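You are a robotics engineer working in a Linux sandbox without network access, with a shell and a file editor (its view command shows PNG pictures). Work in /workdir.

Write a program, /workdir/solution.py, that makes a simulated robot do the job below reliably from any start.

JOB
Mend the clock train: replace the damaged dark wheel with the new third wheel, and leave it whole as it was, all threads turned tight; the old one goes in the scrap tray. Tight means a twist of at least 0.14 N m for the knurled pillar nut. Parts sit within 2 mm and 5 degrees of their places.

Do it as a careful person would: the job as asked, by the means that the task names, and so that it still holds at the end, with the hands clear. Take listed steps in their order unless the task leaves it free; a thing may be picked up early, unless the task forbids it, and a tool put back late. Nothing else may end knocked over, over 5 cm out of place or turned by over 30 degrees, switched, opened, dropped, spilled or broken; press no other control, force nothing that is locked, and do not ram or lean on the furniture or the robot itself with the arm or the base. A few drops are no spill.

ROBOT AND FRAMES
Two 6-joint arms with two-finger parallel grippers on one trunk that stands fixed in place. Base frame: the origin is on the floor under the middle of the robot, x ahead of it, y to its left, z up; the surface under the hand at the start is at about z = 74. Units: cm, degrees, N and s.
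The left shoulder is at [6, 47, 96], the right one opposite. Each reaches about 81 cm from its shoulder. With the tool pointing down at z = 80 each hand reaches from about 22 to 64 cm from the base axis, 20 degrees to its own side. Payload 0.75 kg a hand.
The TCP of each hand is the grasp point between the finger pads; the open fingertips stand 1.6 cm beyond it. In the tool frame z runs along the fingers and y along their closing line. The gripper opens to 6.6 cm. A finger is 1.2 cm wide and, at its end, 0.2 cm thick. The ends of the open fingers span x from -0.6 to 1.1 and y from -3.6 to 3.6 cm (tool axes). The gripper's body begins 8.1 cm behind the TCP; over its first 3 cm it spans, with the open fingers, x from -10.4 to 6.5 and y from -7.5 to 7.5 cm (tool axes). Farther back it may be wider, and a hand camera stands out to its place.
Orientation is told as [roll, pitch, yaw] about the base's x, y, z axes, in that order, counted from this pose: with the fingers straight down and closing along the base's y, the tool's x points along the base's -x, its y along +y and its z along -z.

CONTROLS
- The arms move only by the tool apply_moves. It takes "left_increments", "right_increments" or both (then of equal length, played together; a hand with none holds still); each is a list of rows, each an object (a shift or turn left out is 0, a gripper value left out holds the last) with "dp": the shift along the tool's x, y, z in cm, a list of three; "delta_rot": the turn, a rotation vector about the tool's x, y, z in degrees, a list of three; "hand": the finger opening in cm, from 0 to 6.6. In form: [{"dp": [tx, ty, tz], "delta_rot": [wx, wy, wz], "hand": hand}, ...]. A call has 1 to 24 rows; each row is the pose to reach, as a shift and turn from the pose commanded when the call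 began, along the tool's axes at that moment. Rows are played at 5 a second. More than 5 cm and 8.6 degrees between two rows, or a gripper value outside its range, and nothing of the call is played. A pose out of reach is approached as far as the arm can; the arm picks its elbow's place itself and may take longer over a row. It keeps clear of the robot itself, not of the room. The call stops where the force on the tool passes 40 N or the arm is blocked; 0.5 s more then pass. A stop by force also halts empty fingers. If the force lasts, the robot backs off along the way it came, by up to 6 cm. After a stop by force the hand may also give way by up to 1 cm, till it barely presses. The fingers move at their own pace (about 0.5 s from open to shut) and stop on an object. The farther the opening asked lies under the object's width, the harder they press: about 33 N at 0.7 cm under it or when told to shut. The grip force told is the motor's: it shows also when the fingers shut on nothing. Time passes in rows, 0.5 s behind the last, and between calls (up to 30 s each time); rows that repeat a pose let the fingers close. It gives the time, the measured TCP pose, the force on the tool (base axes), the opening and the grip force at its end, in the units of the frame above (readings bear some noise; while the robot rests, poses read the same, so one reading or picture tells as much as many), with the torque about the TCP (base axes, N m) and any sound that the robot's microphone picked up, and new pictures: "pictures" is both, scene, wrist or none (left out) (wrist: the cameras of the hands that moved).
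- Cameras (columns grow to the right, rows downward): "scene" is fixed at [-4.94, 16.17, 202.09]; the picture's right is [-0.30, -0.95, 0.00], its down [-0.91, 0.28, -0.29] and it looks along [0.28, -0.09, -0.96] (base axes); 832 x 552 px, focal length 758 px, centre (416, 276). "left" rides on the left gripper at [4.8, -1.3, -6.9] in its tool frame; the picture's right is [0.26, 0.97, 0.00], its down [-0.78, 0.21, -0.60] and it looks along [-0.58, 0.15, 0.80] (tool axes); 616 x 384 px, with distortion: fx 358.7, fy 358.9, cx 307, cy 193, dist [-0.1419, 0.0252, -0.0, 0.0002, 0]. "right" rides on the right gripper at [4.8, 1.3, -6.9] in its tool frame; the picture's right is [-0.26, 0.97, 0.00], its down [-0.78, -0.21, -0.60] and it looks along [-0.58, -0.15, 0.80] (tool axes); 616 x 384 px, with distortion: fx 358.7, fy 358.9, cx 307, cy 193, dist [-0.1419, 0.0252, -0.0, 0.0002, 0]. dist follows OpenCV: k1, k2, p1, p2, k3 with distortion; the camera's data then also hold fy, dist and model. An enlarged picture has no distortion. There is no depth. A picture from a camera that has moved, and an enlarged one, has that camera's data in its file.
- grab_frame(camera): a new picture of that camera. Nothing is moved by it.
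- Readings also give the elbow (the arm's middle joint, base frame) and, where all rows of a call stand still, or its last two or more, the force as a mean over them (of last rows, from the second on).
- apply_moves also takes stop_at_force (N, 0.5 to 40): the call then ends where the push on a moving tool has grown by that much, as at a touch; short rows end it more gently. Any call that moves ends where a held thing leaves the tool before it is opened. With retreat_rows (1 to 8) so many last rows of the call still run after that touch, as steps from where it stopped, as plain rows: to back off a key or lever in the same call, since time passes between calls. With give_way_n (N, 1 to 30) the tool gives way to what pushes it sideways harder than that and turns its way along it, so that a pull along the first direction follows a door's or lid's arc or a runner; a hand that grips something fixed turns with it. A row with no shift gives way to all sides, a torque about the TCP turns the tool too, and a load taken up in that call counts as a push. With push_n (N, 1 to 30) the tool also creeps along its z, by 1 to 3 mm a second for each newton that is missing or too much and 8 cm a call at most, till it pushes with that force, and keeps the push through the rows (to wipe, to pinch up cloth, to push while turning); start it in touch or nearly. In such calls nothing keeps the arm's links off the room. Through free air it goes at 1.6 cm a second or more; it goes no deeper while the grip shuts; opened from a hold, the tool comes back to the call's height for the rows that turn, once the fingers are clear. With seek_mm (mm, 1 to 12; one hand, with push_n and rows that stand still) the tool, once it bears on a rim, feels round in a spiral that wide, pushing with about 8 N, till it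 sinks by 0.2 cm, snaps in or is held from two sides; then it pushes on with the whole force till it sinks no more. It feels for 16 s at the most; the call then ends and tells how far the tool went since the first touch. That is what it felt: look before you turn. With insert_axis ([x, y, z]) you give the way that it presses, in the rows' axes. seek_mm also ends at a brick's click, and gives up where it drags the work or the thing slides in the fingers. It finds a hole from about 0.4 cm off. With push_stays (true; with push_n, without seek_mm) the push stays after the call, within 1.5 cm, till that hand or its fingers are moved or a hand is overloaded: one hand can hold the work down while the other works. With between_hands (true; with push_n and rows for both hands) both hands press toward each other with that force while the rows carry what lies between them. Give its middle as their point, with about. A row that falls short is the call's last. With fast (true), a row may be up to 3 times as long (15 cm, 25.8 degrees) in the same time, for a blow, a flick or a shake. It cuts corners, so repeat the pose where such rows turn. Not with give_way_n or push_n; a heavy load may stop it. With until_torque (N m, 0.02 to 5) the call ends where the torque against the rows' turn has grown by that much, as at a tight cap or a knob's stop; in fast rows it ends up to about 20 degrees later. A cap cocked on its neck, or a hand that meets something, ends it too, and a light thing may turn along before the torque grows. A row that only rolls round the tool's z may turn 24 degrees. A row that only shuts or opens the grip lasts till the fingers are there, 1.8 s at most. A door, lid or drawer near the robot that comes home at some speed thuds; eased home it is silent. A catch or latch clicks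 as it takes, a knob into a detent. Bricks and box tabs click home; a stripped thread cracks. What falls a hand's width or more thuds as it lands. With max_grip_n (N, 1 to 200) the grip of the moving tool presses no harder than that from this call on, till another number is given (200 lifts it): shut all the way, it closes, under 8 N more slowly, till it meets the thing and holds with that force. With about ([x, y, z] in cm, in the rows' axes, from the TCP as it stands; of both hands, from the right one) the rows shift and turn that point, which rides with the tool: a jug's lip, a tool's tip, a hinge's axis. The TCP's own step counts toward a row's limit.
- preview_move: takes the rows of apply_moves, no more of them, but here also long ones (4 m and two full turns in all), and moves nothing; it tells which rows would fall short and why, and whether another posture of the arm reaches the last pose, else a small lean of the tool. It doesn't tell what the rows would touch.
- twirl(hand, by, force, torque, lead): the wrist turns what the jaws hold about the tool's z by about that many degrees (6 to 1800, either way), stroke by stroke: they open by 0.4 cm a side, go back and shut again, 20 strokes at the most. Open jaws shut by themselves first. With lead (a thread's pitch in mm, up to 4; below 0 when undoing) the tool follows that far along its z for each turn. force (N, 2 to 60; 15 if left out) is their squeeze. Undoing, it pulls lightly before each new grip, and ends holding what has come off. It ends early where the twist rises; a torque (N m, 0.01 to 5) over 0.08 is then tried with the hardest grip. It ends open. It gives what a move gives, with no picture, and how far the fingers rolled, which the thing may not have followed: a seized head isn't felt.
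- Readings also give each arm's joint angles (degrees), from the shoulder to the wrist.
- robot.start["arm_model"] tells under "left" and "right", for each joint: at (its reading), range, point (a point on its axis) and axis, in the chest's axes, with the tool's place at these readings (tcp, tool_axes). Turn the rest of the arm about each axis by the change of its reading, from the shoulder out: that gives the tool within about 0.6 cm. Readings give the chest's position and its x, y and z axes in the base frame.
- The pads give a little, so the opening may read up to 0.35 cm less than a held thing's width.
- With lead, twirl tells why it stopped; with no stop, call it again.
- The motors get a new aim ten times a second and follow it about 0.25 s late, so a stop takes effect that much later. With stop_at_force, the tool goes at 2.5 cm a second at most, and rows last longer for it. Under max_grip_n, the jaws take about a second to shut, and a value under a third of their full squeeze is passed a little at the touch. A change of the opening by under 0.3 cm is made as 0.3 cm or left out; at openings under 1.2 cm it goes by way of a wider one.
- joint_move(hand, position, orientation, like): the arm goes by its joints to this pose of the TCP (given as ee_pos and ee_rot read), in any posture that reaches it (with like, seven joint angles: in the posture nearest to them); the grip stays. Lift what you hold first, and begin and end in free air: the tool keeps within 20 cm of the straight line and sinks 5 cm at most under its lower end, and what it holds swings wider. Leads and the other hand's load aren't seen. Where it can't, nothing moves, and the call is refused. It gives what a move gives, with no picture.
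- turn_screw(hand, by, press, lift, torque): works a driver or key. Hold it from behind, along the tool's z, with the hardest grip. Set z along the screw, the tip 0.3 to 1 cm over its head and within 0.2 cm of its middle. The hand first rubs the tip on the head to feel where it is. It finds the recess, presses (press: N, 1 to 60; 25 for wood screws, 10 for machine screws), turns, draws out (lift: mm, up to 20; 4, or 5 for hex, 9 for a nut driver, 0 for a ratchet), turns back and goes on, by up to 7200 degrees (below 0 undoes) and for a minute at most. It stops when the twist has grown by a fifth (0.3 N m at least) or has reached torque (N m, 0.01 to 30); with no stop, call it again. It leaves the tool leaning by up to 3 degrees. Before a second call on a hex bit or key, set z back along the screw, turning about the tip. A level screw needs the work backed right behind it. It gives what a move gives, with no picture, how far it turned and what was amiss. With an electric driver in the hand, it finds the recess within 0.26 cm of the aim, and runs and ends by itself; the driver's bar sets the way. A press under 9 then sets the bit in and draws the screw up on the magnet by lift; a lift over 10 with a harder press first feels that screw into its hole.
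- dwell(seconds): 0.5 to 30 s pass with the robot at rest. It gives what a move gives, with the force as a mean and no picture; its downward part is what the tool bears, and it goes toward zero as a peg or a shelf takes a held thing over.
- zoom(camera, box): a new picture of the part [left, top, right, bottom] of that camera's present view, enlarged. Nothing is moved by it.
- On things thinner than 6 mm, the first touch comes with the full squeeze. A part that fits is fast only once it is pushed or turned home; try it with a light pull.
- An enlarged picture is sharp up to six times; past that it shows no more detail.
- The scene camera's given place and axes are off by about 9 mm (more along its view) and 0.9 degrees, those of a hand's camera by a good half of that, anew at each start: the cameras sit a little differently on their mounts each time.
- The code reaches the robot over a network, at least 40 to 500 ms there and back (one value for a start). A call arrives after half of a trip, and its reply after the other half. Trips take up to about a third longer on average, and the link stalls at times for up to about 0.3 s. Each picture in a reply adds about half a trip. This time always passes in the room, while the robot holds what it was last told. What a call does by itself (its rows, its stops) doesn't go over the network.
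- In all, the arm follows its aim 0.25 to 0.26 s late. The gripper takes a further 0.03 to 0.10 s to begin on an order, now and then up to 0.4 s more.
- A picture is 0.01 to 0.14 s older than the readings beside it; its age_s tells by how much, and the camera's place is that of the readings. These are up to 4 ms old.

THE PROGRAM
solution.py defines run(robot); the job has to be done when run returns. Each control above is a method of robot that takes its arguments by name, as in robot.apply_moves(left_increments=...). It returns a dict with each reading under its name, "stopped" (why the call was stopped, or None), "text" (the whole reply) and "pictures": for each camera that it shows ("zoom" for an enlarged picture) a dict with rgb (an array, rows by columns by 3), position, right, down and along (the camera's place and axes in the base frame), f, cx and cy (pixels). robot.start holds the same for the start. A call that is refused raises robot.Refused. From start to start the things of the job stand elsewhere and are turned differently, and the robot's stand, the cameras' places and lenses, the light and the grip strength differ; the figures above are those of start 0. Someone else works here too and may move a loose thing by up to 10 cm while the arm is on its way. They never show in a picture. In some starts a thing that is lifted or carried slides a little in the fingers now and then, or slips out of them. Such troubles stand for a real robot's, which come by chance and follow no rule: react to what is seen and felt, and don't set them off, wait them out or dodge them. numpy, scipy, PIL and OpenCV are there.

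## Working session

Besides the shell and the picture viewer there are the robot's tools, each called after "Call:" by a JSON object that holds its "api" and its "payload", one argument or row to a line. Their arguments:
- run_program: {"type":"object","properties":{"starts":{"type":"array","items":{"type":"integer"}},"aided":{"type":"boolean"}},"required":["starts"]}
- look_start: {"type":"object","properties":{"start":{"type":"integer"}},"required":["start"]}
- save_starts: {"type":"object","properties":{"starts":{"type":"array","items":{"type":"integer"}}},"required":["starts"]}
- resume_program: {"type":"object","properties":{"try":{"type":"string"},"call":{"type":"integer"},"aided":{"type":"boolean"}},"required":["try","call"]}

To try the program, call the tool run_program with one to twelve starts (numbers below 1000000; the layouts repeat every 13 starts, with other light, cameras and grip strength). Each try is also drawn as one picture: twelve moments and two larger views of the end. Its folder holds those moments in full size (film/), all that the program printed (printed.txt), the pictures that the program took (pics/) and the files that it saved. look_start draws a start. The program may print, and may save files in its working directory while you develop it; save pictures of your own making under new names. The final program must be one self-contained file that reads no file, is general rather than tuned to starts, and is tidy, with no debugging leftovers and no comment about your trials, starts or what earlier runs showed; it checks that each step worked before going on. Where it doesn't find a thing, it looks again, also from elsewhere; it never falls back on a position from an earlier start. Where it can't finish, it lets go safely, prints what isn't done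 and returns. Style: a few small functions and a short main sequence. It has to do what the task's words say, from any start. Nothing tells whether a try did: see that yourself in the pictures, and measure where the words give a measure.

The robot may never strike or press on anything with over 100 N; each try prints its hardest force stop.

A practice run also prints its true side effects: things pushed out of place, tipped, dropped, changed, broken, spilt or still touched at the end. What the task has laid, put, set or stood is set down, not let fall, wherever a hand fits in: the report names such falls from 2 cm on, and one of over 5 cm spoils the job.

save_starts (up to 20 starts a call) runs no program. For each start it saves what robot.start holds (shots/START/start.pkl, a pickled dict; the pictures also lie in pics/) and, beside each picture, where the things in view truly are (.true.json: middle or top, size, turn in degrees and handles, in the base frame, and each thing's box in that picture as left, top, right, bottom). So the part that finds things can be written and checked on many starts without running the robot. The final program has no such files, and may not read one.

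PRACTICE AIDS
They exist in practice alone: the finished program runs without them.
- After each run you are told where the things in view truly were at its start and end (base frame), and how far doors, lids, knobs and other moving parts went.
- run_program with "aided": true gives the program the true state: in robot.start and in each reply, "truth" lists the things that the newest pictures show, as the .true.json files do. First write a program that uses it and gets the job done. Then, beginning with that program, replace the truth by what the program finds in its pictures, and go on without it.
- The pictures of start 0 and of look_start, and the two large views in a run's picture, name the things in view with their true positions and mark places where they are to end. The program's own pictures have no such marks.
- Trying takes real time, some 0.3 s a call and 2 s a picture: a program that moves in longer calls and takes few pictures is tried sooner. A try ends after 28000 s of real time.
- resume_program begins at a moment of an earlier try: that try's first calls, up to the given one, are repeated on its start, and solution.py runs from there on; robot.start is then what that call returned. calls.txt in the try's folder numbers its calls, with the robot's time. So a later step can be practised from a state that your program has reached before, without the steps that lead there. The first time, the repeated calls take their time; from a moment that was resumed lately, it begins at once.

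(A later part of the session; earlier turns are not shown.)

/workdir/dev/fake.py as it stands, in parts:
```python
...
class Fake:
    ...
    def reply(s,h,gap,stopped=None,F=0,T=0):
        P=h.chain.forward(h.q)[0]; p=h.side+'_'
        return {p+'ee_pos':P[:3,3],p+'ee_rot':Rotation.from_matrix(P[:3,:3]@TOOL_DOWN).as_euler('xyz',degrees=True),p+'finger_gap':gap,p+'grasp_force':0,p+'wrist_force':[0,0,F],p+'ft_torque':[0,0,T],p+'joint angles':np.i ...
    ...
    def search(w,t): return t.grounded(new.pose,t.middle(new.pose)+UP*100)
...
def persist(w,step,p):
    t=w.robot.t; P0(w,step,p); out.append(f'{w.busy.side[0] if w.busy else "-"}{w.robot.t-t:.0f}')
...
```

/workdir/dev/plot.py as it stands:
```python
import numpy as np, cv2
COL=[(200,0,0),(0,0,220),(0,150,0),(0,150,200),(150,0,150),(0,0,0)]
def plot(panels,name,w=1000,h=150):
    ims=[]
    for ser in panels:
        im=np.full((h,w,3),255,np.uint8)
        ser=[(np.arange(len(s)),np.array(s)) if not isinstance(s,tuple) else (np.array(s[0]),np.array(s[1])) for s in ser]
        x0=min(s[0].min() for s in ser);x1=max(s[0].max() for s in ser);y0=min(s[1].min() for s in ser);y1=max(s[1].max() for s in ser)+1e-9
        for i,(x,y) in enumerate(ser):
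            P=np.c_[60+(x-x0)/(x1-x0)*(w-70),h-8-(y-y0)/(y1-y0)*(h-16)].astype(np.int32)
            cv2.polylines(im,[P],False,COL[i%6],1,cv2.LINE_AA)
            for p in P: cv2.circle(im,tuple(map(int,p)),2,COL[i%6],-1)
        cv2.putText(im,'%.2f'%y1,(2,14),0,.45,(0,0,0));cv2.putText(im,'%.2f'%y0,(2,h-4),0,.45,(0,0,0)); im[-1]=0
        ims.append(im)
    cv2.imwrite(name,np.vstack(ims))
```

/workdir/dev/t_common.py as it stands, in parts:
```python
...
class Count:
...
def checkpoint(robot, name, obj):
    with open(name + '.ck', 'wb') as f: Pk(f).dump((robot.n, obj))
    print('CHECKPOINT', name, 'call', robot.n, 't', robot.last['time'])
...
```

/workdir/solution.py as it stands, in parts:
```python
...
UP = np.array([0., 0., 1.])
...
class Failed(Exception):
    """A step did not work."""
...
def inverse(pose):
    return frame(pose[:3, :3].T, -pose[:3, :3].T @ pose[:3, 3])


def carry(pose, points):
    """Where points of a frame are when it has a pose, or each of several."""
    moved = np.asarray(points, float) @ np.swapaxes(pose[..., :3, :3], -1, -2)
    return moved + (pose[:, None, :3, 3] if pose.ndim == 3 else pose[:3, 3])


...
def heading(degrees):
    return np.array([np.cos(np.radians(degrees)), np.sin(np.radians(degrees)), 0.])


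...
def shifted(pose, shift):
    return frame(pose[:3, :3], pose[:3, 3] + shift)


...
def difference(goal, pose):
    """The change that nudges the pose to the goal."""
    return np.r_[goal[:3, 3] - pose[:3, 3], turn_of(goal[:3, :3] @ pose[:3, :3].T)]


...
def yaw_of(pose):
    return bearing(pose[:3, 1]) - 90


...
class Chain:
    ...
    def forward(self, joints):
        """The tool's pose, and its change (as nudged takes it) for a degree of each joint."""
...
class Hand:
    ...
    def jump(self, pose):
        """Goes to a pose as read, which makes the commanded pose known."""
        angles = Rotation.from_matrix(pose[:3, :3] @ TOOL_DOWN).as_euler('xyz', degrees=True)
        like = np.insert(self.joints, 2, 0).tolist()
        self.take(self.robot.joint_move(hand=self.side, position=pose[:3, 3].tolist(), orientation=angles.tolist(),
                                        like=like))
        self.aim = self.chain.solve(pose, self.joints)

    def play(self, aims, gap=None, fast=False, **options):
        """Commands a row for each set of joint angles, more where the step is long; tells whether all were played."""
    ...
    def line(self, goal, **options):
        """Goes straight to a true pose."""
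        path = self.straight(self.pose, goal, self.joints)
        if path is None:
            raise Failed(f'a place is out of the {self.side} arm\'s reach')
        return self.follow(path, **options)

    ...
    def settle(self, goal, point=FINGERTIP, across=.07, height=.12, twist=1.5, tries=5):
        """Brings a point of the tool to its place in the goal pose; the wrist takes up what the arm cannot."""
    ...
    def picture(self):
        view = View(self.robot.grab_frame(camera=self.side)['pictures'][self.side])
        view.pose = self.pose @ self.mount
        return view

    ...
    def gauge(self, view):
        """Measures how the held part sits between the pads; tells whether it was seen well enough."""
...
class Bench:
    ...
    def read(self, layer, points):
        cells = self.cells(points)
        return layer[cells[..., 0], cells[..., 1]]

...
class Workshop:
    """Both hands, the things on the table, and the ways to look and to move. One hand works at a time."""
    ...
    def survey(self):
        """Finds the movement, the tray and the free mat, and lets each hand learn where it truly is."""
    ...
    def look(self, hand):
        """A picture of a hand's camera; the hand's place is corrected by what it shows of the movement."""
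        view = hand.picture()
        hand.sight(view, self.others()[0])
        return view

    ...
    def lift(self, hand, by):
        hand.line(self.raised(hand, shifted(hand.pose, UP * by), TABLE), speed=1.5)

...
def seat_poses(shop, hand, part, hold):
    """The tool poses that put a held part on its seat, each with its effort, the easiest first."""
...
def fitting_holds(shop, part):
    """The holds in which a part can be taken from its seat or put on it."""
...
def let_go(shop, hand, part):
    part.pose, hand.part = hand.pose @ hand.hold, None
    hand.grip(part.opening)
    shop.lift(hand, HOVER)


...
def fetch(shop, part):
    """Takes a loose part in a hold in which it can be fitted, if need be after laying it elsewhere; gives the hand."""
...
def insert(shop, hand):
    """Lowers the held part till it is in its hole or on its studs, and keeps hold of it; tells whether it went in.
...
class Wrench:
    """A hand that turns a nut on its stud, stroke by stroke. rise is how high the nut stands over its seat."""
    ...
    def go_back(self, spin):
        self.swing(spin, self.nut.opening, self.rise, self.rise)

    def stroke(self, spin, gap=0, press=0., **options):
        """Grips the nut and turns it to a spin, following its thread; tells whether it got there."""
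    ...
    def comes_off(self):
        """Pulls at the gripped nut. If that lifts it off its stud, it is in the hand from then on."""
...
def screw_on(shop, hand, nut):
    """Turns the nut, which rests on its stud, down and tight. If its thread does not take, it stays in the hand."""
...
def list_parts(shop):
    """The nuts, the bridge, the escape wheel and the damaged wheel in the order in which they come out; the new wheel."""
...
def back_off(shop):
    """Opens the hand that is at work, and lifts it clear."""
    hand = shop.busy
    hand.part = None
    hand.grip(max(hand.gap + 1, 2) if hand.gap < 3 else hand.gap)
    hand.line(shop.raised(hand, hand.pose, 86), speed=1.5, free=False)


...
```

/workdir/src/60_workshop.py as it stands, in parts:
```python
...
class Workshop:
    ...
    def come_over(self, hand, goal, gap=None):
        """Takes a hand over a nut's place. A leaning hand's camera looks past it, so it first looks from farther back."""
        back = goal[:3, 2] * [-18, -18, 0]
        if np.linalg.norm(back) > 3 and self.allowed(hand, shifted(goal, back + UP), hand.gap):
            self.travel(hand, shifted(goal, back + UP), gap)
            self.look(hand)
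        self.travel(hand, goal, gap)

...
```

```bash
cd /workdir; cat src/70_plan.py src/80_steps.py
```

```text
# ---------------------------------------------------------------- planning
# A hold is (its effort, hand, lean, height): one way to have a part in the fingers, whatever the spin.

HOVER = 4.


def effort(hand, poses):
    """How awkward a tool pose, or each of several, is for an arm; infinite out of its reach."""
    slack = hand.chain.slack(poses)
    twist = wrap(bearing(poses[..., :3, 1].T) - 90 - bearing((poses[..., :3, 3] - hand.chain.shoulder).T))
    lean, roll = np.degrees([np.arccos(-poses[..., 2, 2].clip(-1, 1)), np.arcsin(np.abs(poses[..., 2, 1]).clip(0, 1))])
    return np.where(slack > .5, lean / 40 + (twist / 110) ** 2 + roll / 15 + np.maximum(0, 4 - slack) / 3, np.inf)


def workable(shop, hand, pose, part, rise):
    """Whether a hand can come down on a part from so high."""
    return shop.allowed(hand, pose, part.opening) and shop.allowed(hand, shifted(pose, UP * rise), part.opening, bend=14)


def sweep(shop, hand, nut, lean):
    """The first and the last spin of the widest stroke that a hand can give a nut on its stud."""
    outward = bearing(carry(inverse(nut.seat), hand.chain.shoulder)) + 180
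    runs = [[outward]]
    for spin in outward + np.arange(-160, 161, 10):
        if workable(shop, hand, nut.seat @ nut.grasp(spin, lean), nut, 2.2):
            runs[-1].append(spin)
        else:
            runs.append([spin + 10])
    widest = max(runs, key=len)
    return widest[min(1, len(widest) - 1)], widest[-1]


def seat_poses(shop, hand, part, hold):
    """The tool poses that put a held part on its seat, each with its effort, the easiest first."""
    shop.take_stock(part)
    poses = np.array([part.seat @ spun(spin) @ inverse(hold) for spin in part.seat_spins])
    efforts = effort(hand, poses) + part.blindness(poses)
    for index in np.argsort(efforts):
        if efforts[index] < np.inf and workable(shop, hand, poses[index], part, part.lift):
            yield efforts[index], poses[index]


def fitting_holds(shop, part):
    """The holds in which a part can be taken from its seat or put on it."""
    holds = []
    for hand in shop.hands:
        for rank, lean in enumerate(part.leans):
            if isinstance(part, Nut):
                shop.take_stock(part)
                first, last = sweep(shop, hand, part, lean)
                efforts = [600 / (last - first) + lean / 15] if last - first > 55 else []
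            else:
                efforts = [next(seat_poses(shop, hand, part, inverse(part.grasp(spin, lean))), [np.inf])[0] + rank / 2
                           for spin in part.spins[:2]]
            holds += [(min(efforts), hand, lean, None)] if min(efforts, default=np.inf) < np.inf else []
    if not holds:
        raise Failed(f'the seat of the {part.name} is out of reach')
    return sorted(holds, key=lambda hold: hold[0])


def grasps(shop, part, pose, holds, spins):
    """Each hold and grasp with which a part can be taken from a pose, the easiest first."""
    options = [(hold, part.grasp(spin, *hold[2:])) for hold in holds for spin in spins]
    efforts = [hold[0] + effort(hold[1], pose @ grasp) for hold, grasp in options]
    for index in np.argsort(efforts):
        hold, grasp = options[index]
        if efforts[index] < np.inf and workable(shop, hold[1], pose @ grasp, part, part.lift if pose is part.seat else HOVER):
            yield hold, grasp


def lying_poses(shop, part, in_tray):
    """All poses in which a part could be laid in the tray, or on free mat."""
    bench, poses = shop.bench, []
    places = bench.places[::6, ::6][bench.room[::6, ::6] > 1]
    for azimuth in bearing(shop.movement.pose[:3, 0]) + np.arange(0, 360, 15):
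        outline = carry(spun(azimuth), part.footprint)[:, :2]
        free = places[bench.read(bench.room, places[:, None] + outline).min(1) > .6]
        spots = [carry(shop.tray.pose, UP * shop.tray.floor)] if in_tray else [(*place, TABLE) for place in free]
        poses += [spun(azimuth, spot) @ part.rests[0] for spot in spots]
    return np.reshape(poses, (-1, 4, 4))


def resting_pose(shop, hand, part, grasp, holds):
    """Where a hand best lays a part: on the mat, for one of the holds to take it again; without any, in the tray."""
    shop.take_stock(part)
    lying = lying_poses(shop, part, not holds)
    poses = np.concatenate([lying @ spun(half - yaw_of(grasp)) for half in (0, 180)])
    efforts = effort(hand, poses @ grasp) + np.linalg.norm((poses - shop.movement.pose)[:, :2, 3], axis=1) / 40
    if holds:
        efforts += np.tile(np.min([extra + effort(other, lying @ part.grasp(half, lean, height))
                                   for extra, other, lean, height in holds for half in (0, 180)], 0), 2)
    order = np.argsort(efforts)[:np.isfinite(efforts).sum()]
    for batch in np.array_split(order, len(order) // 200 + 1):
        for index in batch[shop.bench.clearance(poses[batch] @ grasp, part.opening) > -.1][:12]:
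            if workable(shop, hand, poses[index] @ grasp, part, HOVER) and (
                    not holds or any(grasps(shop, part, lying[index % len(lying)], holds, (0, 180)))):
                return poses[index]
    return None


def first_move(shop, part, holds, next_holds):
    """A hand and grasp, of the holds, with which a part can be taken and then laid for the next holds; or None."""
    shop.take_stock(part)
    useless = []
    for hold, grasp in grasps(shop, part, part.pose, holds, part.spins):
        if hold not in useless and resting_pose(shop, hold[1], part, grasp, next_holds) is not None:
            return hold[1], grasp
        useless.append(hold)
    return None


# ---------------------------------------------------------------- taking and laying down

def approach(shop, hand, part, grasp):
    """Brings the open fingers over a part and looks; gives the grasp as it then is, or None to plan anew."""
    go = shop.come_over if part.fitted and isinstance(part, Nut) else shop.travel
    go(hand, shifted(part.pose @ grasp, UP * HOVER), gap=part.opening + (0 if part.fitted else 2.5))
    view = shop.look(hand)
    if part.fitted:
        return grasp
    seen = shop.spot(hand.unhidden(view), part, part.middle(part.pose), 4)
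    part.pose = shop.search(part) if seen is None else seen
    shop.take_stock(part)
    fingers = shifted(hand.pose, -UP * HOVER)
    grasp = min((spun(spin) @ grasp for spin in part.spins), key=lambda g: np.abs(difference(part.pose @ g, fingers)).sum())
    miss = difference(part.pose @ grasp, fingers)
    near = np.linalg.norm(miss[:3]) < 3 and np.linalg.norm(miss[3:]) < 20
    return grasp if seen is not None and near and workable(shop, hand, part.pose @ grasp, part, HOVER) else None


def close_on(hand, part, grasp):
    """Lowers the fingers round a part and shuts them; tells whether they have it."""
    goal = part.pose @ grasp
    hand.line(shifted(goal, UP * 2.5), speed=2, gap=part.opening)
    hand.line(goal, speed=1, free=False)
    hand.settle(goal, across=.12, height=.1, tries=3)
    hand.grip(0)
    if abs(hand.gap - part.width + .07) > .25:
        hand.grip(part.opening)
        hand.line(shifted(goal, UP * HOVER))
        return False
    hand.seize(part, grasp)
    return True


def take(shop, hand, part, grasp):
    """Takes a part up from where it is; tells whether the hand has it."""
    grasp = approach(shop, hand, part, grasp)
    if grasp is None or not close_on(hand, part, grasp):
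        return False
    if part.fitted and isinstance(part, Nut):
        unscrew(shop, hand, part)
    else:
        hand.line(shifted(hand.pose, UP * 1.5), speed=.5)
        shop.lift(hand, (part.lift if part.fitted else HOVER) - 1.5)
    part.fitted = False
    hand.gauge(shop.look(hand))
    return True


def sink(hand, goal, heights, push=3.):
    """Goes down toward a pose, height by height, till the tool bears on something; tells whether it did."""
    hand.line(shifted(goal, UP * heights[0]), speed=1, free=False)
    unloaded = hand.force[2]
    for height in heights[1:]:
        hand.line(shifted(goal, UP * height), speed=.3, free=False)
        if hand.force[2] - unloaded > push:
            return True
    return False


def let_go(shop, hand, part):
    part.pose, hand.part = hand.pose @ hand.hold, None
    hand.grip(part.opening)
    shop.lift(hand, HOVER)


def lay(shop, hand, holds):
    """Sets the held part down on the mat, for one of the holds to take it again; without any, in the tray."""
    part = hand.part
    for last_try in (False, False, True):
        pose = resting_pose(shop, hand, part, inverse(hand.hold), holds)
        if pose is None:
            raise Failed(f'there is no place to lay the {part.name}')
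        shop.travel(hand, shifted(pose @ inverse(hand.hold), UP * HOVER))
        view = shop.look(hand)
        hand.gauge(view)
        ground = spun(bearing(pose[:3, 0]), np.r_[part.middle(pose)[:2], TABLE])
        if last_try or hand.unhidden(view).share(carry(ground, part.footprint), 'mat' if holds else 'red') > .85:
            break
        shop.review()
    sink(hand, pose @ inverse(hand.hold), np.r_[.7, .15:-.9:-.25])
    let_go(shop, hand, part)


def bring(shop, part, next_holds):
    """Lays a part on the mat so that one of the next holds can take it; without any, in the tray."""
    for _ in range(5):
        holds = fitting_holds(shop, part) if part.fitted else [
            (0, hand, *way) for hand in shop.hands for way in [(lean, None) for lean in part.leans] + list(part.other_holds)]
        move = first_move(shop, part, holds, next_holds)
        if move is None:
            raise Failed(f'the {part.name} cannot be taken from where it is')
        if take(shop, move[0], part, move[1]):
            return lay(shop, move[0], next_holds)
    raise Failed(f'the {part.name} could not be picked up')


def fetch(shop, part):
    """Takes a loose part in a hold in which it can be fitted, if need be after laying it elsewhere; gives the hand."""
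    holds = fitting_holds(shop, part)
    for _ in range(7):
        shop.take_stock(part)
        hold, grasp = next(grasps(shop, part, part.pose, holds, part.spins), (None, None))
        if hold is None:
            bring(shop, part, holds)
        elif take(shop, hold[1], part, grasp):
            return hold[1]
    raise Failed(f'the {part.name} could not be picked up')


# ---------------------------------------------------------------- fitting

PECKS = [(0, 0), (0, 0), (.12, 0), (-.12, 0), (0, .12), (0, -.12), (.22, .1), (-.22, -.1), (.22, -.1), (-.22, .1)]


def peck(shop, hand, seat):
    """Sinks the held part toward a seat, after a last look; gives how high over the seat it comes to bear."""
    part = hand.part
    hand.line(shifted(seat, UP * (part.entry + .6)) @ inverse(hand.hold), speed=1.5)
    hand.gauge(shop.look(hand))
    goal = seat @ inverse(hand.hold)
    hand.settle(shifted(goal, UP * (part.entry + .4)), hand.hold[:3, 3], across=.05, height=.2, twist=part.twist)
    sink(hand, goal, np.arange(part.entry + .2, part.landing - .25, -.22), 4)
    return (hand.pose @ hand.hold - seat)[2, 3]


def insert(shop, hand):
    """Lowers the held part till it is in its hole or on its studs, and keeps hold of it; tells whether it went in.

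    The camera tells little of how far off the part is. The first touch beside the hole makes up for that.
    """
    part = hand.part
    goal = next(seat_poses(shop, hand, part, hand.hold), (None, None))[1]
    if goal is None:
        return False
    seat, ways = goal @ hand.hold, np.array([heading(yaw_of(goal) + quarter) for quarter in (0, 90)])
    aside = part.sidestep * shop.movement.pose[:3, 0]
    shop.travel(hand, shifted(goal, aside + UP * part.lift))
    hand.gauge(shop.look(hand))
    hand.line(shifted(seat, aside + UP * (part.entry + 1.2)) @ inverse(hand.hold), speed=1.5)
    for count, offset in enumerate([(0, .3)] * isinstance(part, Nut) + PECKS):
        rise = peck(shop, hand, shifted(seat, offset @ ways))
        if offset in PECKS and rise < part.landing + min(.3, (part.entry - part.landing) / 2):
            return True
        if count == 0 and abs(rise - part.entry) < .35:
            sight_line = hand.pose[:3, :3] @ (hand.hold - hand.mount)[:3, 3]
            seat = shifted(seat, sight_line * (rise - part.entry) / sight_line[2])
        hand.line(shifted(hand.pose, UP * (part.entry + .5 - rise)), speed=.5, free=False)
    shop.lift(hand, part.lift - part.entry)
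    return False


def fit(shop, part):
    """Fetches a loose part and puts it in its place; a nut is turned tight."""
    for _ in range(3):
        hand = fetch(shop, part)
        if insert(shop, hand) and (not isinstance(part, Nut) or screw_on(shop, hand, part)):
            let_go(shop, hand, part)
            part.pose, part.fitted = part.seat, True
            return
        lay(shop, hand, fitting_holds(shop, part))
    raise Failed(f'the {part.name} does not go into its place')


# ---------------------------------------------------------------- threads

class Wrench:
    """A hand that turns a nut on its stud, stroke by stroke. rise is how high the nut stands over its seat."""
    PITCH, EASY_GRIP = .1, 1.7

    def __init__(self, shop, hand, nut, rise):
        self.hand, self.nut, self.rise, self.turns = hand, nut, rise, 0
        self.lean = min(nut.leans, key=lambda lean: abs(lean - angle(hand.pose[:3, 2], -UP)))
        shop.take_stock(nut)
        self.ends = sweep(shop, hand, nut, self.lean)
        hand.part = None

    @property
    def spin(self):
        return self.ends[0] + (yaw_of(inverse(self.nut.seat) @ self.hand.pose) - self.ends[0] + 15) % 360 - 15

    def pose(self, spin, rise):
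        return shifted(self.nut.seat @ self.nut.grasp(spin, self.lean), UP * rise)

    def height(self):
        """How far the pads stand over where they hold a seated nut."""
        return carry(self.hand.pose - self.pose(0, 0), FINGERTIP)[2]

    def swing(self, spin, gap, first_rise, last_rise, **options):
        """Sets the fingers to a gap and swings to a spin, from one height to another; tells whether it got there."""
        hand, count = self.hand, int(abs(spin - self.spin) / (17 if self.lean else 23)) + 2
        path = [hand.joints]
        for station in np.linspace((self.spin, first_rise), (spin, last_rise), count)[1:]:
            path.append(hand.joints_for(self.pose(*station), path[-1]))
            if path[-1] is None:
                raise Failed(f'the {self.nut.name} is out of reach')
        aims = hand.aims_along(path, 1.5)
        return hand.play([hand.aim] + aims + aims[-1:], gap, fast=True, **options)

    def go_back(self, spin):
        """Swings the open fingers to a spin, and learns from where they come to rest."""
        hand, goal = self.hand, self.pose(spin, self.rise)
        self.swing(spin, self.nut.opening, self.rise, self.rise)
        hand.lag += .5 * np.clip(hand.joints_for(goal, hand.joints) - hand.joints, -.6, .6)
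        hand.settle(goal, across=.2, height=.2, twist=3, tries=2)

    def stroke(self, spin, gap=0, press=0., **options):
        """Grips the nut and turns it to a spin, following its thread; tells whether it got there."""
        start, rise = self.spin, self.rise - press
        done = self.swing(spin, gap, rise, rise + (spin - start) / 360 * self.PITCH, **options)
        if abs(self.hand.gap - self.nut.width) > .4:
            raise Lost(f'the {self.nut.name} is not between the fingers')
        self.hand.feel(FINGERTIP, self.nut.seat[:3, 3] + UP * (self.rise + self.nut.half_height))
        self.turns += abs(self.spin - start) / 360
        self.rise = np.clip(self.rise + (self.spin - start) / 360 * self.PITCH, 0, self.nut.landing)
        return done

    def comes_off(self):
        """Pulls at the gripped nut. If that lifts it off its stud, it is in the hand from then on."""
        hand, nut, start, height = self.hand, self.nut, self.hand.pose, self.height()
        for pull, least in ((.7, .4), (1.5, 1)):
            hand.line(shifted(start, UP * pull), speed=.7, free=False)
            if self.height() - height < least:
                hand.line(start, free=False)
                return False
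        nut.pose = shifted(nut.seat, UP * (nut.landing + self.height() - height))
        hand.seize(nut, nut.grasp(self.spin, self.lean))
        return True

    def tighten(self):
        """Turns on in small steps with the full grip; tells whether the twist came up well past what is asked."""
        self.go_back(min(self.spin + 40, self.ends[1]))
        twists = []
        for spin in self.spin - np.arange(4, 37, 4):
            self.stroke(spin)
            twists.append(self.hand.torque[2])
            if twists[-1] > .3:
                break
        return max(twists) > .25


def unscrew(shop, hand, nut):
    """Undoes the gripped nut till a pull lifts it off its stud, and keeps hold of it."""
    wrench = Wrench(shop, hand, nut, 0)
    hand.feel(FINGERTIP, nut.middle(nut.seat))
    if wrench.ends[1] - wrench.spin > 120:
        wrench.stroke(wrench.spin + 80)
    while wrench.turns < 12:
        wrench.stroke(wrench.ends[1])
        if wrench.turns > 5.9 and wrench.comes_off():
            return
        wrench.go_back(wrench.ends[0])
    raise Failed(f'the {nut.name} does not come off')


def screw_on(shop, hand, nut):
    """Turns the nut, which rests on its stud, down and tight. If its thread does not take, it stays in the hand."""
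    wrench, caught = Wrench(shop, hand, nut, nut.landing), False
    while wrench.turns < 11:
        wrench.go_back(wrench.ends[1])
        free = wrench.stroke(wrench.ends[0], wrench.EASY_GRIP, press=.15 * (not caught), until_torque=.1)
        if not caught and wrench.turns > 1.5:
            if wrench.comes_off():
                return False
            caught = True
        if wrench.turns > (7.5 if free else 4.5) and wrench.tighten():
            return True
    raise Failed(f'the {nut.name} does not turn tight')
```

```bash
cd /workdir; cat src/90_main.py dev/t_common.py dev/t11.py dev/env.py; cat dev/build.py
```

```text
# ---------------------------------------------------------------- the job

def list_parts(shop):
    """The nuts, the bridge, the escape wheel and the damaged wheel in the order in which they come out; the new wheel."""
    movement = shop.movement
    shop.parts = [Nut(f'{end} pillar nut', x, movement, (x, 0, NUT_SEAT)) for end, x in zip(('first', 'second'), PILLARS)]
    shop.parts += [Bridge('train bridge', 'bridge', movement, (0, 0, BRIDGE_SEAT)), Wheel('escape wheel', 'escape', movement),
                   Wheel('damaged wheel', 'third', movement, 'dark'), Wheel('new wheel', 'third', movement)]
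    new = shop.parts[-1]
    new.fitted, new.pose = False, None
    new.pose = shop.search(new)
    return shop.parts


def take_out(shop, part):
    bring(shop, part, fitting_holds(shop, part))


def scrap(shop, part):
    """Lays a part in the tray and looks whether it is there."""
    for _ in range(3):
        bring(shop, part, None)
        shop.review()
        if np.all(np.abs(carry(inverse(shop.tray.pose), part.middle(part.pose))[:2]) < 5):
            return
    raise Failed(f'the {part.name} does not stay in the tray')


def back_off(shop):
    """Opens the hand that is at work, and lifts it clear."""
    hand = shop.busy
    hand.part = None
    hand.grip(max(hand.gap + 1, 2) if hand.gap < 3 else hand.gap)
    hand.line(shop.raised(hand, hand.pose, 86), speed=1.5, free=False)


def persist(shop, step, part):
    """Does a step; where the part slips away, finds it again and begins anew."""
    for _ in range(3):
        try:
            return step(shop, part)
        except Lost as trouble:
            print(f'Trying again: {trouble}.')
            back_off(shop)
            part.fitted = False
            try:
                part.pose = shop.search(part)
            except Failed:
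                part.fitted, part.pose = True, part.seat
    raise Failed(f'the {part.name} keeps slipping away')


def leave_off(shop):
    """Lays down what is held, and takes the hand out of the way."""
    hand = shop.busy
    if hand and hand.part:
        hand.line(shop.raised(hand, hand.pose, 86), speed=1.5, free=False)
        lay(shop, hand, [(0, hand, lean, None) for lean in hand.part.leans])
    elif hand:
        back_off(shop)
    shop.park()


def run(robot):
    shop, undone = Workshop(robot), ['find the parts and mend the train']
    try:
        shop.survey()
        first_nut, second_nut, bridge, escape, damaged, new = list_parts(shop)
        steps = [(take_out, part) for part in (first_nut, second_nut, bridge, escape)] + [(scrap, damaged)]
        steps += [(fit, part) for part in (new, escape, bridge, second_nut, first_nut)]
        undone = [f'{step.__name__.replace("_", " ")} the {part.name}' for step, part in steps]
        for step, part in steps:
            persist(shop, step, part)
            undone.pop(0)
        shop.park()
    except (Failed, robot.Refused) as trouble:
        print(f'Stopped: {trouble}. Not done: {", ".join(undone) or "park the hand"}.')
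        with contextlib.suppress(Failed, robot.Refused):
            leave_off(shop)
import pickle, time
np.set_printoptions(precision=2, suppress=True, linewidth=200)
class Count:
    def __init__(s, robot, n=0): s.__dict__.update(r=robot, n=n, start=robot.start, Refused=robot.Refused, last=robot.start, truth={})
    def __getattr__(s, k):
        f = getattr(s.r, k)
        def g(**kw):
            s.n += 1; r = f(**kw)
            if 'time' in r: s.last = r
            if 'pictures' in r and r['pictures']: s.truth = r.get('truth', [])
            x = [l for l in r['text'].split('\n') if not l.startswith(('left', 'right', 'chest', 'time'))]
            if x and k not in ('grab_frame', 'zoom'): print('   >>', ' | '.join(x)[:300])
            return r
        return g
class Pk(pickle.Pickler):
    def persistent_id(s, o):
        if isinstance(o, Count): return 'robot'
        if isinstance(o, (Fit, View)): return 'none'
        if isinstance(o, type) and o.__name__ in globals() and globals()[o.__name__] is o and o.__module__ == Hand.__module__: return 'cls:' + o.__name__
def checkpoint(robot, name, obj):
    with open(name + '.ck', 'wb') as f: Pk(f).dump((robot.n, obj))
    print('CHECKPOINT', name, 'call', robot.n, 't', robot.last['time'])
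def restore(robot, path):
    class U(pickle.Unpickler):
        def persistent_load(s, i): return robot if i == 'robot' else None if i == 'none' else globals()[i[4:]]
    robot.n, obj = U(open('/workdir/runs/' + path + '.ck', 'rb')).load(); return obj
KEEP = [0]
def keep(tag, view, **k):
    KEEP[0] += 1
    pickle.dump(dict(tag=tag, rgb=view.rgb.astype(np.uint8), valid=view.valid, f=view.f, centre=view.centre, vpose=view.pose, **k), open('k%03d_%s.pkl' % (KEEP[0], tag), 'wb'))
    return KEEP[0]
def tr(robot, *names): return [(*t['centre'], t['yaw'], t['tilt']) for t in robot.truth if any(n in t['name'] for n in names) and 'centre' in t]
def short(p): return {'new': ['third'], 'damaged': ['damaged'], 'escape': ['escape'], 'train': ['bridge']}.get(p.name.split()[0], ['nut'])
def wrapm(owner, name):
    def deco(w):
        f = getattr(owner, name) if not isinstance(owner, dict) else owner[name]
        def g(*a, **k): return w(f, *a, **k)
        if isinstance(owner, dict): owner[name] = g
        else: setattr(owner, name, g)
    return deco
FITS = []
@wrapm(Fit, '__init__')
def _(f, s, *a, **k): f(s, *a, **k); FITS.append(s); del FITS[:-8]
@wrapm(Hand, 'sight')
def _(f, h, view, shape):
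    FITS.clear(); before = h.pose; ok = f(h, view, shape); fit = max(FITS, key=lambda e: e.merit)
    n = keep('look', view, side=h.side, pose=h.pose, mount=h.mount, gap=h.gap, hold=h.hold, part=h.part and h.part.name, solids=shape.solids, truth=h.robot.truth)
    print('  sight k%d' % n, h.side[0], 't', h.robot.last['time'], ok, difference(h.pose, before), 'sup %.2f n %d' % (fit.support, fit.count), 'sd', np.sqrt(np.diag(fit.doubt))[:3]); return ok
@wrapm(Hand, 'find_mount')
def _(f, h, views):
    FITS.clear(); before = h.mount; ok = f(h, views); print('  mount', h.side, ok, difference(h.mount, before), 'sup %.2f' % max(e.support for e in FITS)); return ok
@wrapm(Hand, 'gauge')
def _(f, h, view, *a):
    FITS.clear(); before = h.hold; ok = f(h, view, *a); fit = max(FITS, key=lambda e: e.merit); P = h.pose @ h.hold
    print('  gauge', ok, difference(h.hold, before), 'at', h.hold[:3, 3], 'sup %.2f n %d' % (fit.support, fit.count), 'tilt %.1f' % angle(P[:3, 2], UP), tr(h.robot, *short(h.part))); return ok
@wrapm(Workshop, 'spot')
def _(f, w, view, thing, place, *a):
    FITS.clear(); t = time.process_time(); pose = f(w, view, thing, place, *a); fit = max(FITS, key=lambda e: e.merit)
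    n = keep('spot', view, name=thing.name, place=place, fitpose=fit.pose, others=[s.solids for s in w.others(thing)], truth=w.robot.truth)
    print('  spot k%d' % n, thing.name, pose is not None, thing.middle(fit.pose), 'az %.0f tilt %.0f' % (bearing(fit.pose[:3, 2 if 'wheel' in thing.name else 0]), angle(fit.pose[:3, 2], UP)), 'sup %.2f n %d cpu %.1f' % (fit.support, fit.count, time.process_time() - t)); return pose
def state(h, tag, G=None, P=FINGERTIP):
    print(tag, 't', h.robot.last['time'], carry(h.pose, P) - (0 if G is None else carry(G, P)), 'gap', h.gap, h.squeeze, 'F', h.force, 'T', h.torque)
@wrapm(globals(), 'peck')
def _(f, w, h, seat):
    r = f(w, h, seat); v = h.picture(); n = keep('peck', v, side=h.side, pose=h.pose, mount=h.mount, gap=h.gap, hold=h.hold, part=h.part.name, seat=seat, truth=h.robot.truth)
    print(' PECK k%d' % n, 'aim', carry(inverse(h.part.seat), seat[:3, 3]), 'is', carry(inverse(h.part.seat), (h.pose @ h.hold)[:3, 3]), 'rise %.2f' % r, tr(h.robot, *short(h.part))); return r
@wrapm(Hand, 'settle')
def _(f, h, goal, point=FINGERTIP, **k):
    t = h.robot.last['time']; r = f(h, goal, point, **k); print('  settle', r, carry(h.pose, point) - carry(goal, point), difference(h.pose, goal)[3:], 'dt %.1f' % (h.robot.last['time'] - t)); return r
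@wrapm(Wrench, 'stroke')
def _(f, s, *a, **k):
    h = s.hand; b = s.height() - s.rise; off = carry(inverse(s.pose(s.spin, s.rise)) @ h.pose, FINGERTIP) - FINGERTIP
    try: return f(s, *a, **k)
    finally: print('   stroke t', h.robot.last['time'], 'turns %.2f rise %.2f before %.2f after %.2f' % (s.turns, s.rise, b, s.height() - s.rise), off[:2], 'F', h.force, 'Tz', h.torque[2], h.gap, h.squeeze, getattr(h, 'felt', ''))
@wrapm(Wrench, 'comes_off')
def _(f, s):
    b = s.height(); r = f(s); print('   pull', r, '%.2f' % (s.height() - b), s.hand.force); return r
@wrapm(Wrench, 'tighten')
def _(f, s):
    r = f(s); s.hand.picture(); print('   tighten', r, tr(s.hand.robot, 'nut')); return r
@wrapm(globals(), 'persist')
def _(f, w, step, part):
    print('==', step.__name__, part.name, 't', w.robot.last['time'], time.strftime('%H:%M')); f(w, step, part); checkpoint(w.robot, '%s%d' % (step.__name__, w.parts.index(part)), w)
@wrapm(globals(), 'fetch')
def _(f, w, part):
    h = w.busy if w.busy and w.busy.part is part else f(w, part); checkpoint(w.robot, 'held%d' % w.parts.index(part), w); return h
main = run
def go_on(robot, path, steps):
    w = restore(robot, path)
    for step, i in steps: persist(w, step, w.parts[i])
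    w.park()
FITS_ALL = [(fit, i) for i in (5, 3, 2, 1, 0)]
@wrapm(Hand, 'feel')
def _(f, h, point, place):
    b = h.pose; m = (place - carry(b, point)) @ b[:3, 1]; f(h, point, place); h.felt = '%.2f>%.2f' % (m, (place - carry(h.pose, point)) @ b[:3, 1])
def run(robot):
    robot = Count(robot)
    if robot.start['time'] > 1: return go_on(robot, '016_start7/new_held', FITS_ALL)
    main(robot)
import sys,pickle,json,glob,time
sys.path.insert(0,'/workdir/dev')
import build
exec(compile(build.src,'sol','exec'))
from mont import mont
from plot import plot
np.set_printoptions(precision=2,suppress=True,linewidth=200)
def draw(fit,k=0,z=1,crop=0):
    view,shape,corners=fit.terms[k]; o,e,s=fit.matches[k]
    im=cv2.resize(view.rgb.astype(np.uint8),None,fx=z,fy=z,interpolation=cv2.INTER_CUBIC); at=o.at(view.pixels(corners(fit.x)))
    m=np.abs(np.sum((at-e)*o.normal,1))
    for p,ss,mm in zip(at,s,m):
        cv2.circle(im,tuple(np.round(((p+.5)*z-.5)*8).astype(int).tolist()),10,(0,255,0) if ss>.5 and mm<1.5 else (255,0,0) if ss>.5 else (0,80,255),-1,cv2.LINE_AA,3)
    if crop and len(at): im=cv2.getRectSubPix(im,(crop,crop),tuple(((at.min(0)+at.max(0))/2*z).tolist()))
    return im
def wire(view,shape,z=1,im=None):
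    if im is None: im=cv2.resize(view.rgb.astype(np.uint8),None,fx=z,fy=z,interpolation=cv2.INTER_CUBIC)
    for m,c in shape.solids:
        h=cv2.convexHull((((view.project(c)+.5)*z-.5).clip(-5000,5000)*8).astype(np.int32)); cv2.polylines(im,[h],True,(0,255,255),1,cv2.LINE_AA,3)
    return im
def rpose(r,h): return frame(Rotation.from_euler('xyz',r[h+'_ee_rot'],degrees=True).as_matrix()@TOOL_DOWN,r[h+'_ee_pos'])
def kview(k,fingers=True):
    v=View.__new__(View); v.rgb=k['rgb'].astype(np.float32); v.valid=k['valid']; v.f=k['f']; v.centre=k['centre']; v.contrasts={}
    v.pose=k['pose']@k['mount'] if 'mount' in k else k['vpose']
    return v.without(fingers_shape(k['gap']).moved(k['pose'])) if fingers and 'mount' in k else v
def shot(s):
    st=pickle.load(open(f'/workdir/shots/{s}/start.pkl','rb')); T=json.load(open(f'/workdir/shots/{s}/pics/000_scene.true.json'))['things']
    b=[t for t in T if t['name']=='train bridge'][0]; return st,T,spun(b['yaw'],b['centre'][:2]+[74])
def K(run,n): return pickle.load(open(glob.glob(f'/workdir/runs/{run}/k{n:03d}_*.pkl')[0],'rb'))
def kv(k):
    v=View.__new__(View); v.rgb=k['rgb'].astype(np.float32); v.valid=k['valid']; v.f=k['f']; v.centre=k['centre']; v.contrasts={}; v.pose=k['vpose']; return v
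def savepng(ims,name,cols=2,size=None):
    size=size or ims[0].shape[1::-1]; ims=[cv2.resize(np.asarray(i).astype(np.uint8),size,interpolation=cv2.INTER_AREA) for i in ims]
    while len(ims)%cols: ims.append(np.zeros_like(ims[0]))
    cv2.imwrite('/tmp/'+name+'.png',np.vstack([np.hstack(ims[i:i+cols]) for i in range(0,len(ims),cols)])[...,::-1])
def loadck(path):
    class U(pickle.Unpickler):
        def persistent_load(s, i): return None if i in('robot','none') else globals()[i[4:]]
    return U(open('/workdir/runs/' + path + '.ck', 'rb')).load()[1]
import glob,sys
files=sorted(glob.glob('/workdir/src/*.py'))
src=''.join(open(f).read() for f in files)
if __name__=='__main__':
    extra=''.join('\n'+open(f).read() for f in sys.argv[1:])
    open('/workdir/solution.py','w').write(src.rstrip()+'\n'+extra)
```

```bash
cd /workdir; cat > dev/t12.py <<'EOF'
def seek_trial(shop, hand, offset, push=6, mm=4):
    part = hand.part
    goal = next(seat_poses(shop, hand, part, hand.hold), (None, None))[1]
    seat, ways = goal @ hand.hold, np.array([heading(yaw_of(goal) + q) for q in (0, 90)])
    if (hand.pose - goal)[2, 3] > 3.3 or np.linalg.norm((hand.pose - goal)[:2, 3]) > 2: shop.come_over(hand, shifted(goal, UP * part.lift))
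    else: hand.line(shifted(goal, UP * part.lift))
    hand.gauge(shop.look(hand))
    seat = shifted(seat, np.array(offset) @ ways)
    hand.line(shifted(seat, UP * (part.entry + .7)) @ inverse(hand.hold), speed=1.5)
    hand.gauge(shop.look(hand))
    goal = seat @ inverse(hand.hold)
    hand.settle(shifted(goal, UP * (part.entry + .4)), hand.hold[:3, 3], across=.07, height=.2, twist=part.twist)
    where = lambda: carry(inverse(part.seat), (hand.pose @ hand.hold)[:3, 3])
    print(' SEEK', offset, 'from', where(), 't', hand.robot.last['time'], 'F', hand.force, 'lag', hand.aim - hand.joints)
    down = hand.reading[:3, :3].T @ -UP
    hand.play([hand.aim] * 2, push_n=push, seek_mm=mm, insert_axis=down.tolist())
    print('   after', where(), 't', hand.robot.last['time'], 'F', hand.force, hand.reply['stopped'], hand.gap)
    j = hand.joints; hand.aim = hand.joints + hand.lag.mean(0)
    hand.play([hand.aim] * 2); print('   rest ', where(), hand.joints - j, 'F', hand.force)
    v = shop.look(hand); h0 = hand.hold; hand.gauge(v); print('   seen ', where()); hand.hold = h0
    return where()[2]

def resync(hand):
    a = hand.aim; p = hand.pose; hand.jump(hand.chain.forward(a)[0]); print('   resync moved', difference(hand.pose, p))

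def pull_off(shop, hand, nut):
    w = Wrench(shop, hand, nut, nut.landing)
    while not w.comes_off():
        if w.ends[1] - w.spin < 30: w.go_back(w.ends[0])
        w.stroke(min(w.spin + 70, w.ends[1]))
        if w.turns > 1.5: raise Failed('stuck')
    print('   off after %.2f turns' % w.turns)
    shop.lift(hand, 1); resync(hand)

def run(robot):
    robot = Count(robot); shop = Workshop(robot); shop.survey(); parts = list_parts(shop)
    nut = max(parts[:2], key=lambda n: fitting_holds(shop, n)[0][0]); print(nut.name, [h[2] for h in fitting_holds(shop, nut)])
    persist(shop, take_out, nut)
    hand = fetch(shop, nut)
    for offset in ((0, 0), (.25, 0), (-.2, .2), (0, -.3)):
        try:
            if hand.part is None: hand = fetch(shop, nut)
            rise = seek_trial(shop, hand, offset)
            if rise < .8: pull_off(shop, hand, nut)
            else: hand.line(shifted(hand.pose, UP * 1.5), free=False); resync(hand)
        except Lost as e:
            print('LOST', e); back_off(shop); nut.pose = shop.search(nut)
    checkpoint(robot, 'sought', shop)
    print('== pecks'); hand.line(shifted(hand.pose, UP * 1.5))
    if insert(shop, hand):
        print('== screw', screw_on(shop, hand, nut)); let_go(shop, hand, nut)
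    hand.picture()
EOF
python3 dev/fake.py 0 2 7 2>&1 | tail -8; python3 dev/build.py dev/t_common.py dev/t12.py; python3 -c "import ast;ast.parse(open('/workdir/solution.py').read())"
```

```text
0 sim 551 calls 248 cpu 17 l82 r87 l25 l21 -34 l53 l28 l29 r92 l91
2 sim 651 calls 327 cpu 14 r144 r81 r18 r21 -30 r59 r28 r29 r84 r152
7 sim 598 calls 279 cpu 14 r122 r81 r18 r25 -31 r34 r32 r29 r85 r137
```

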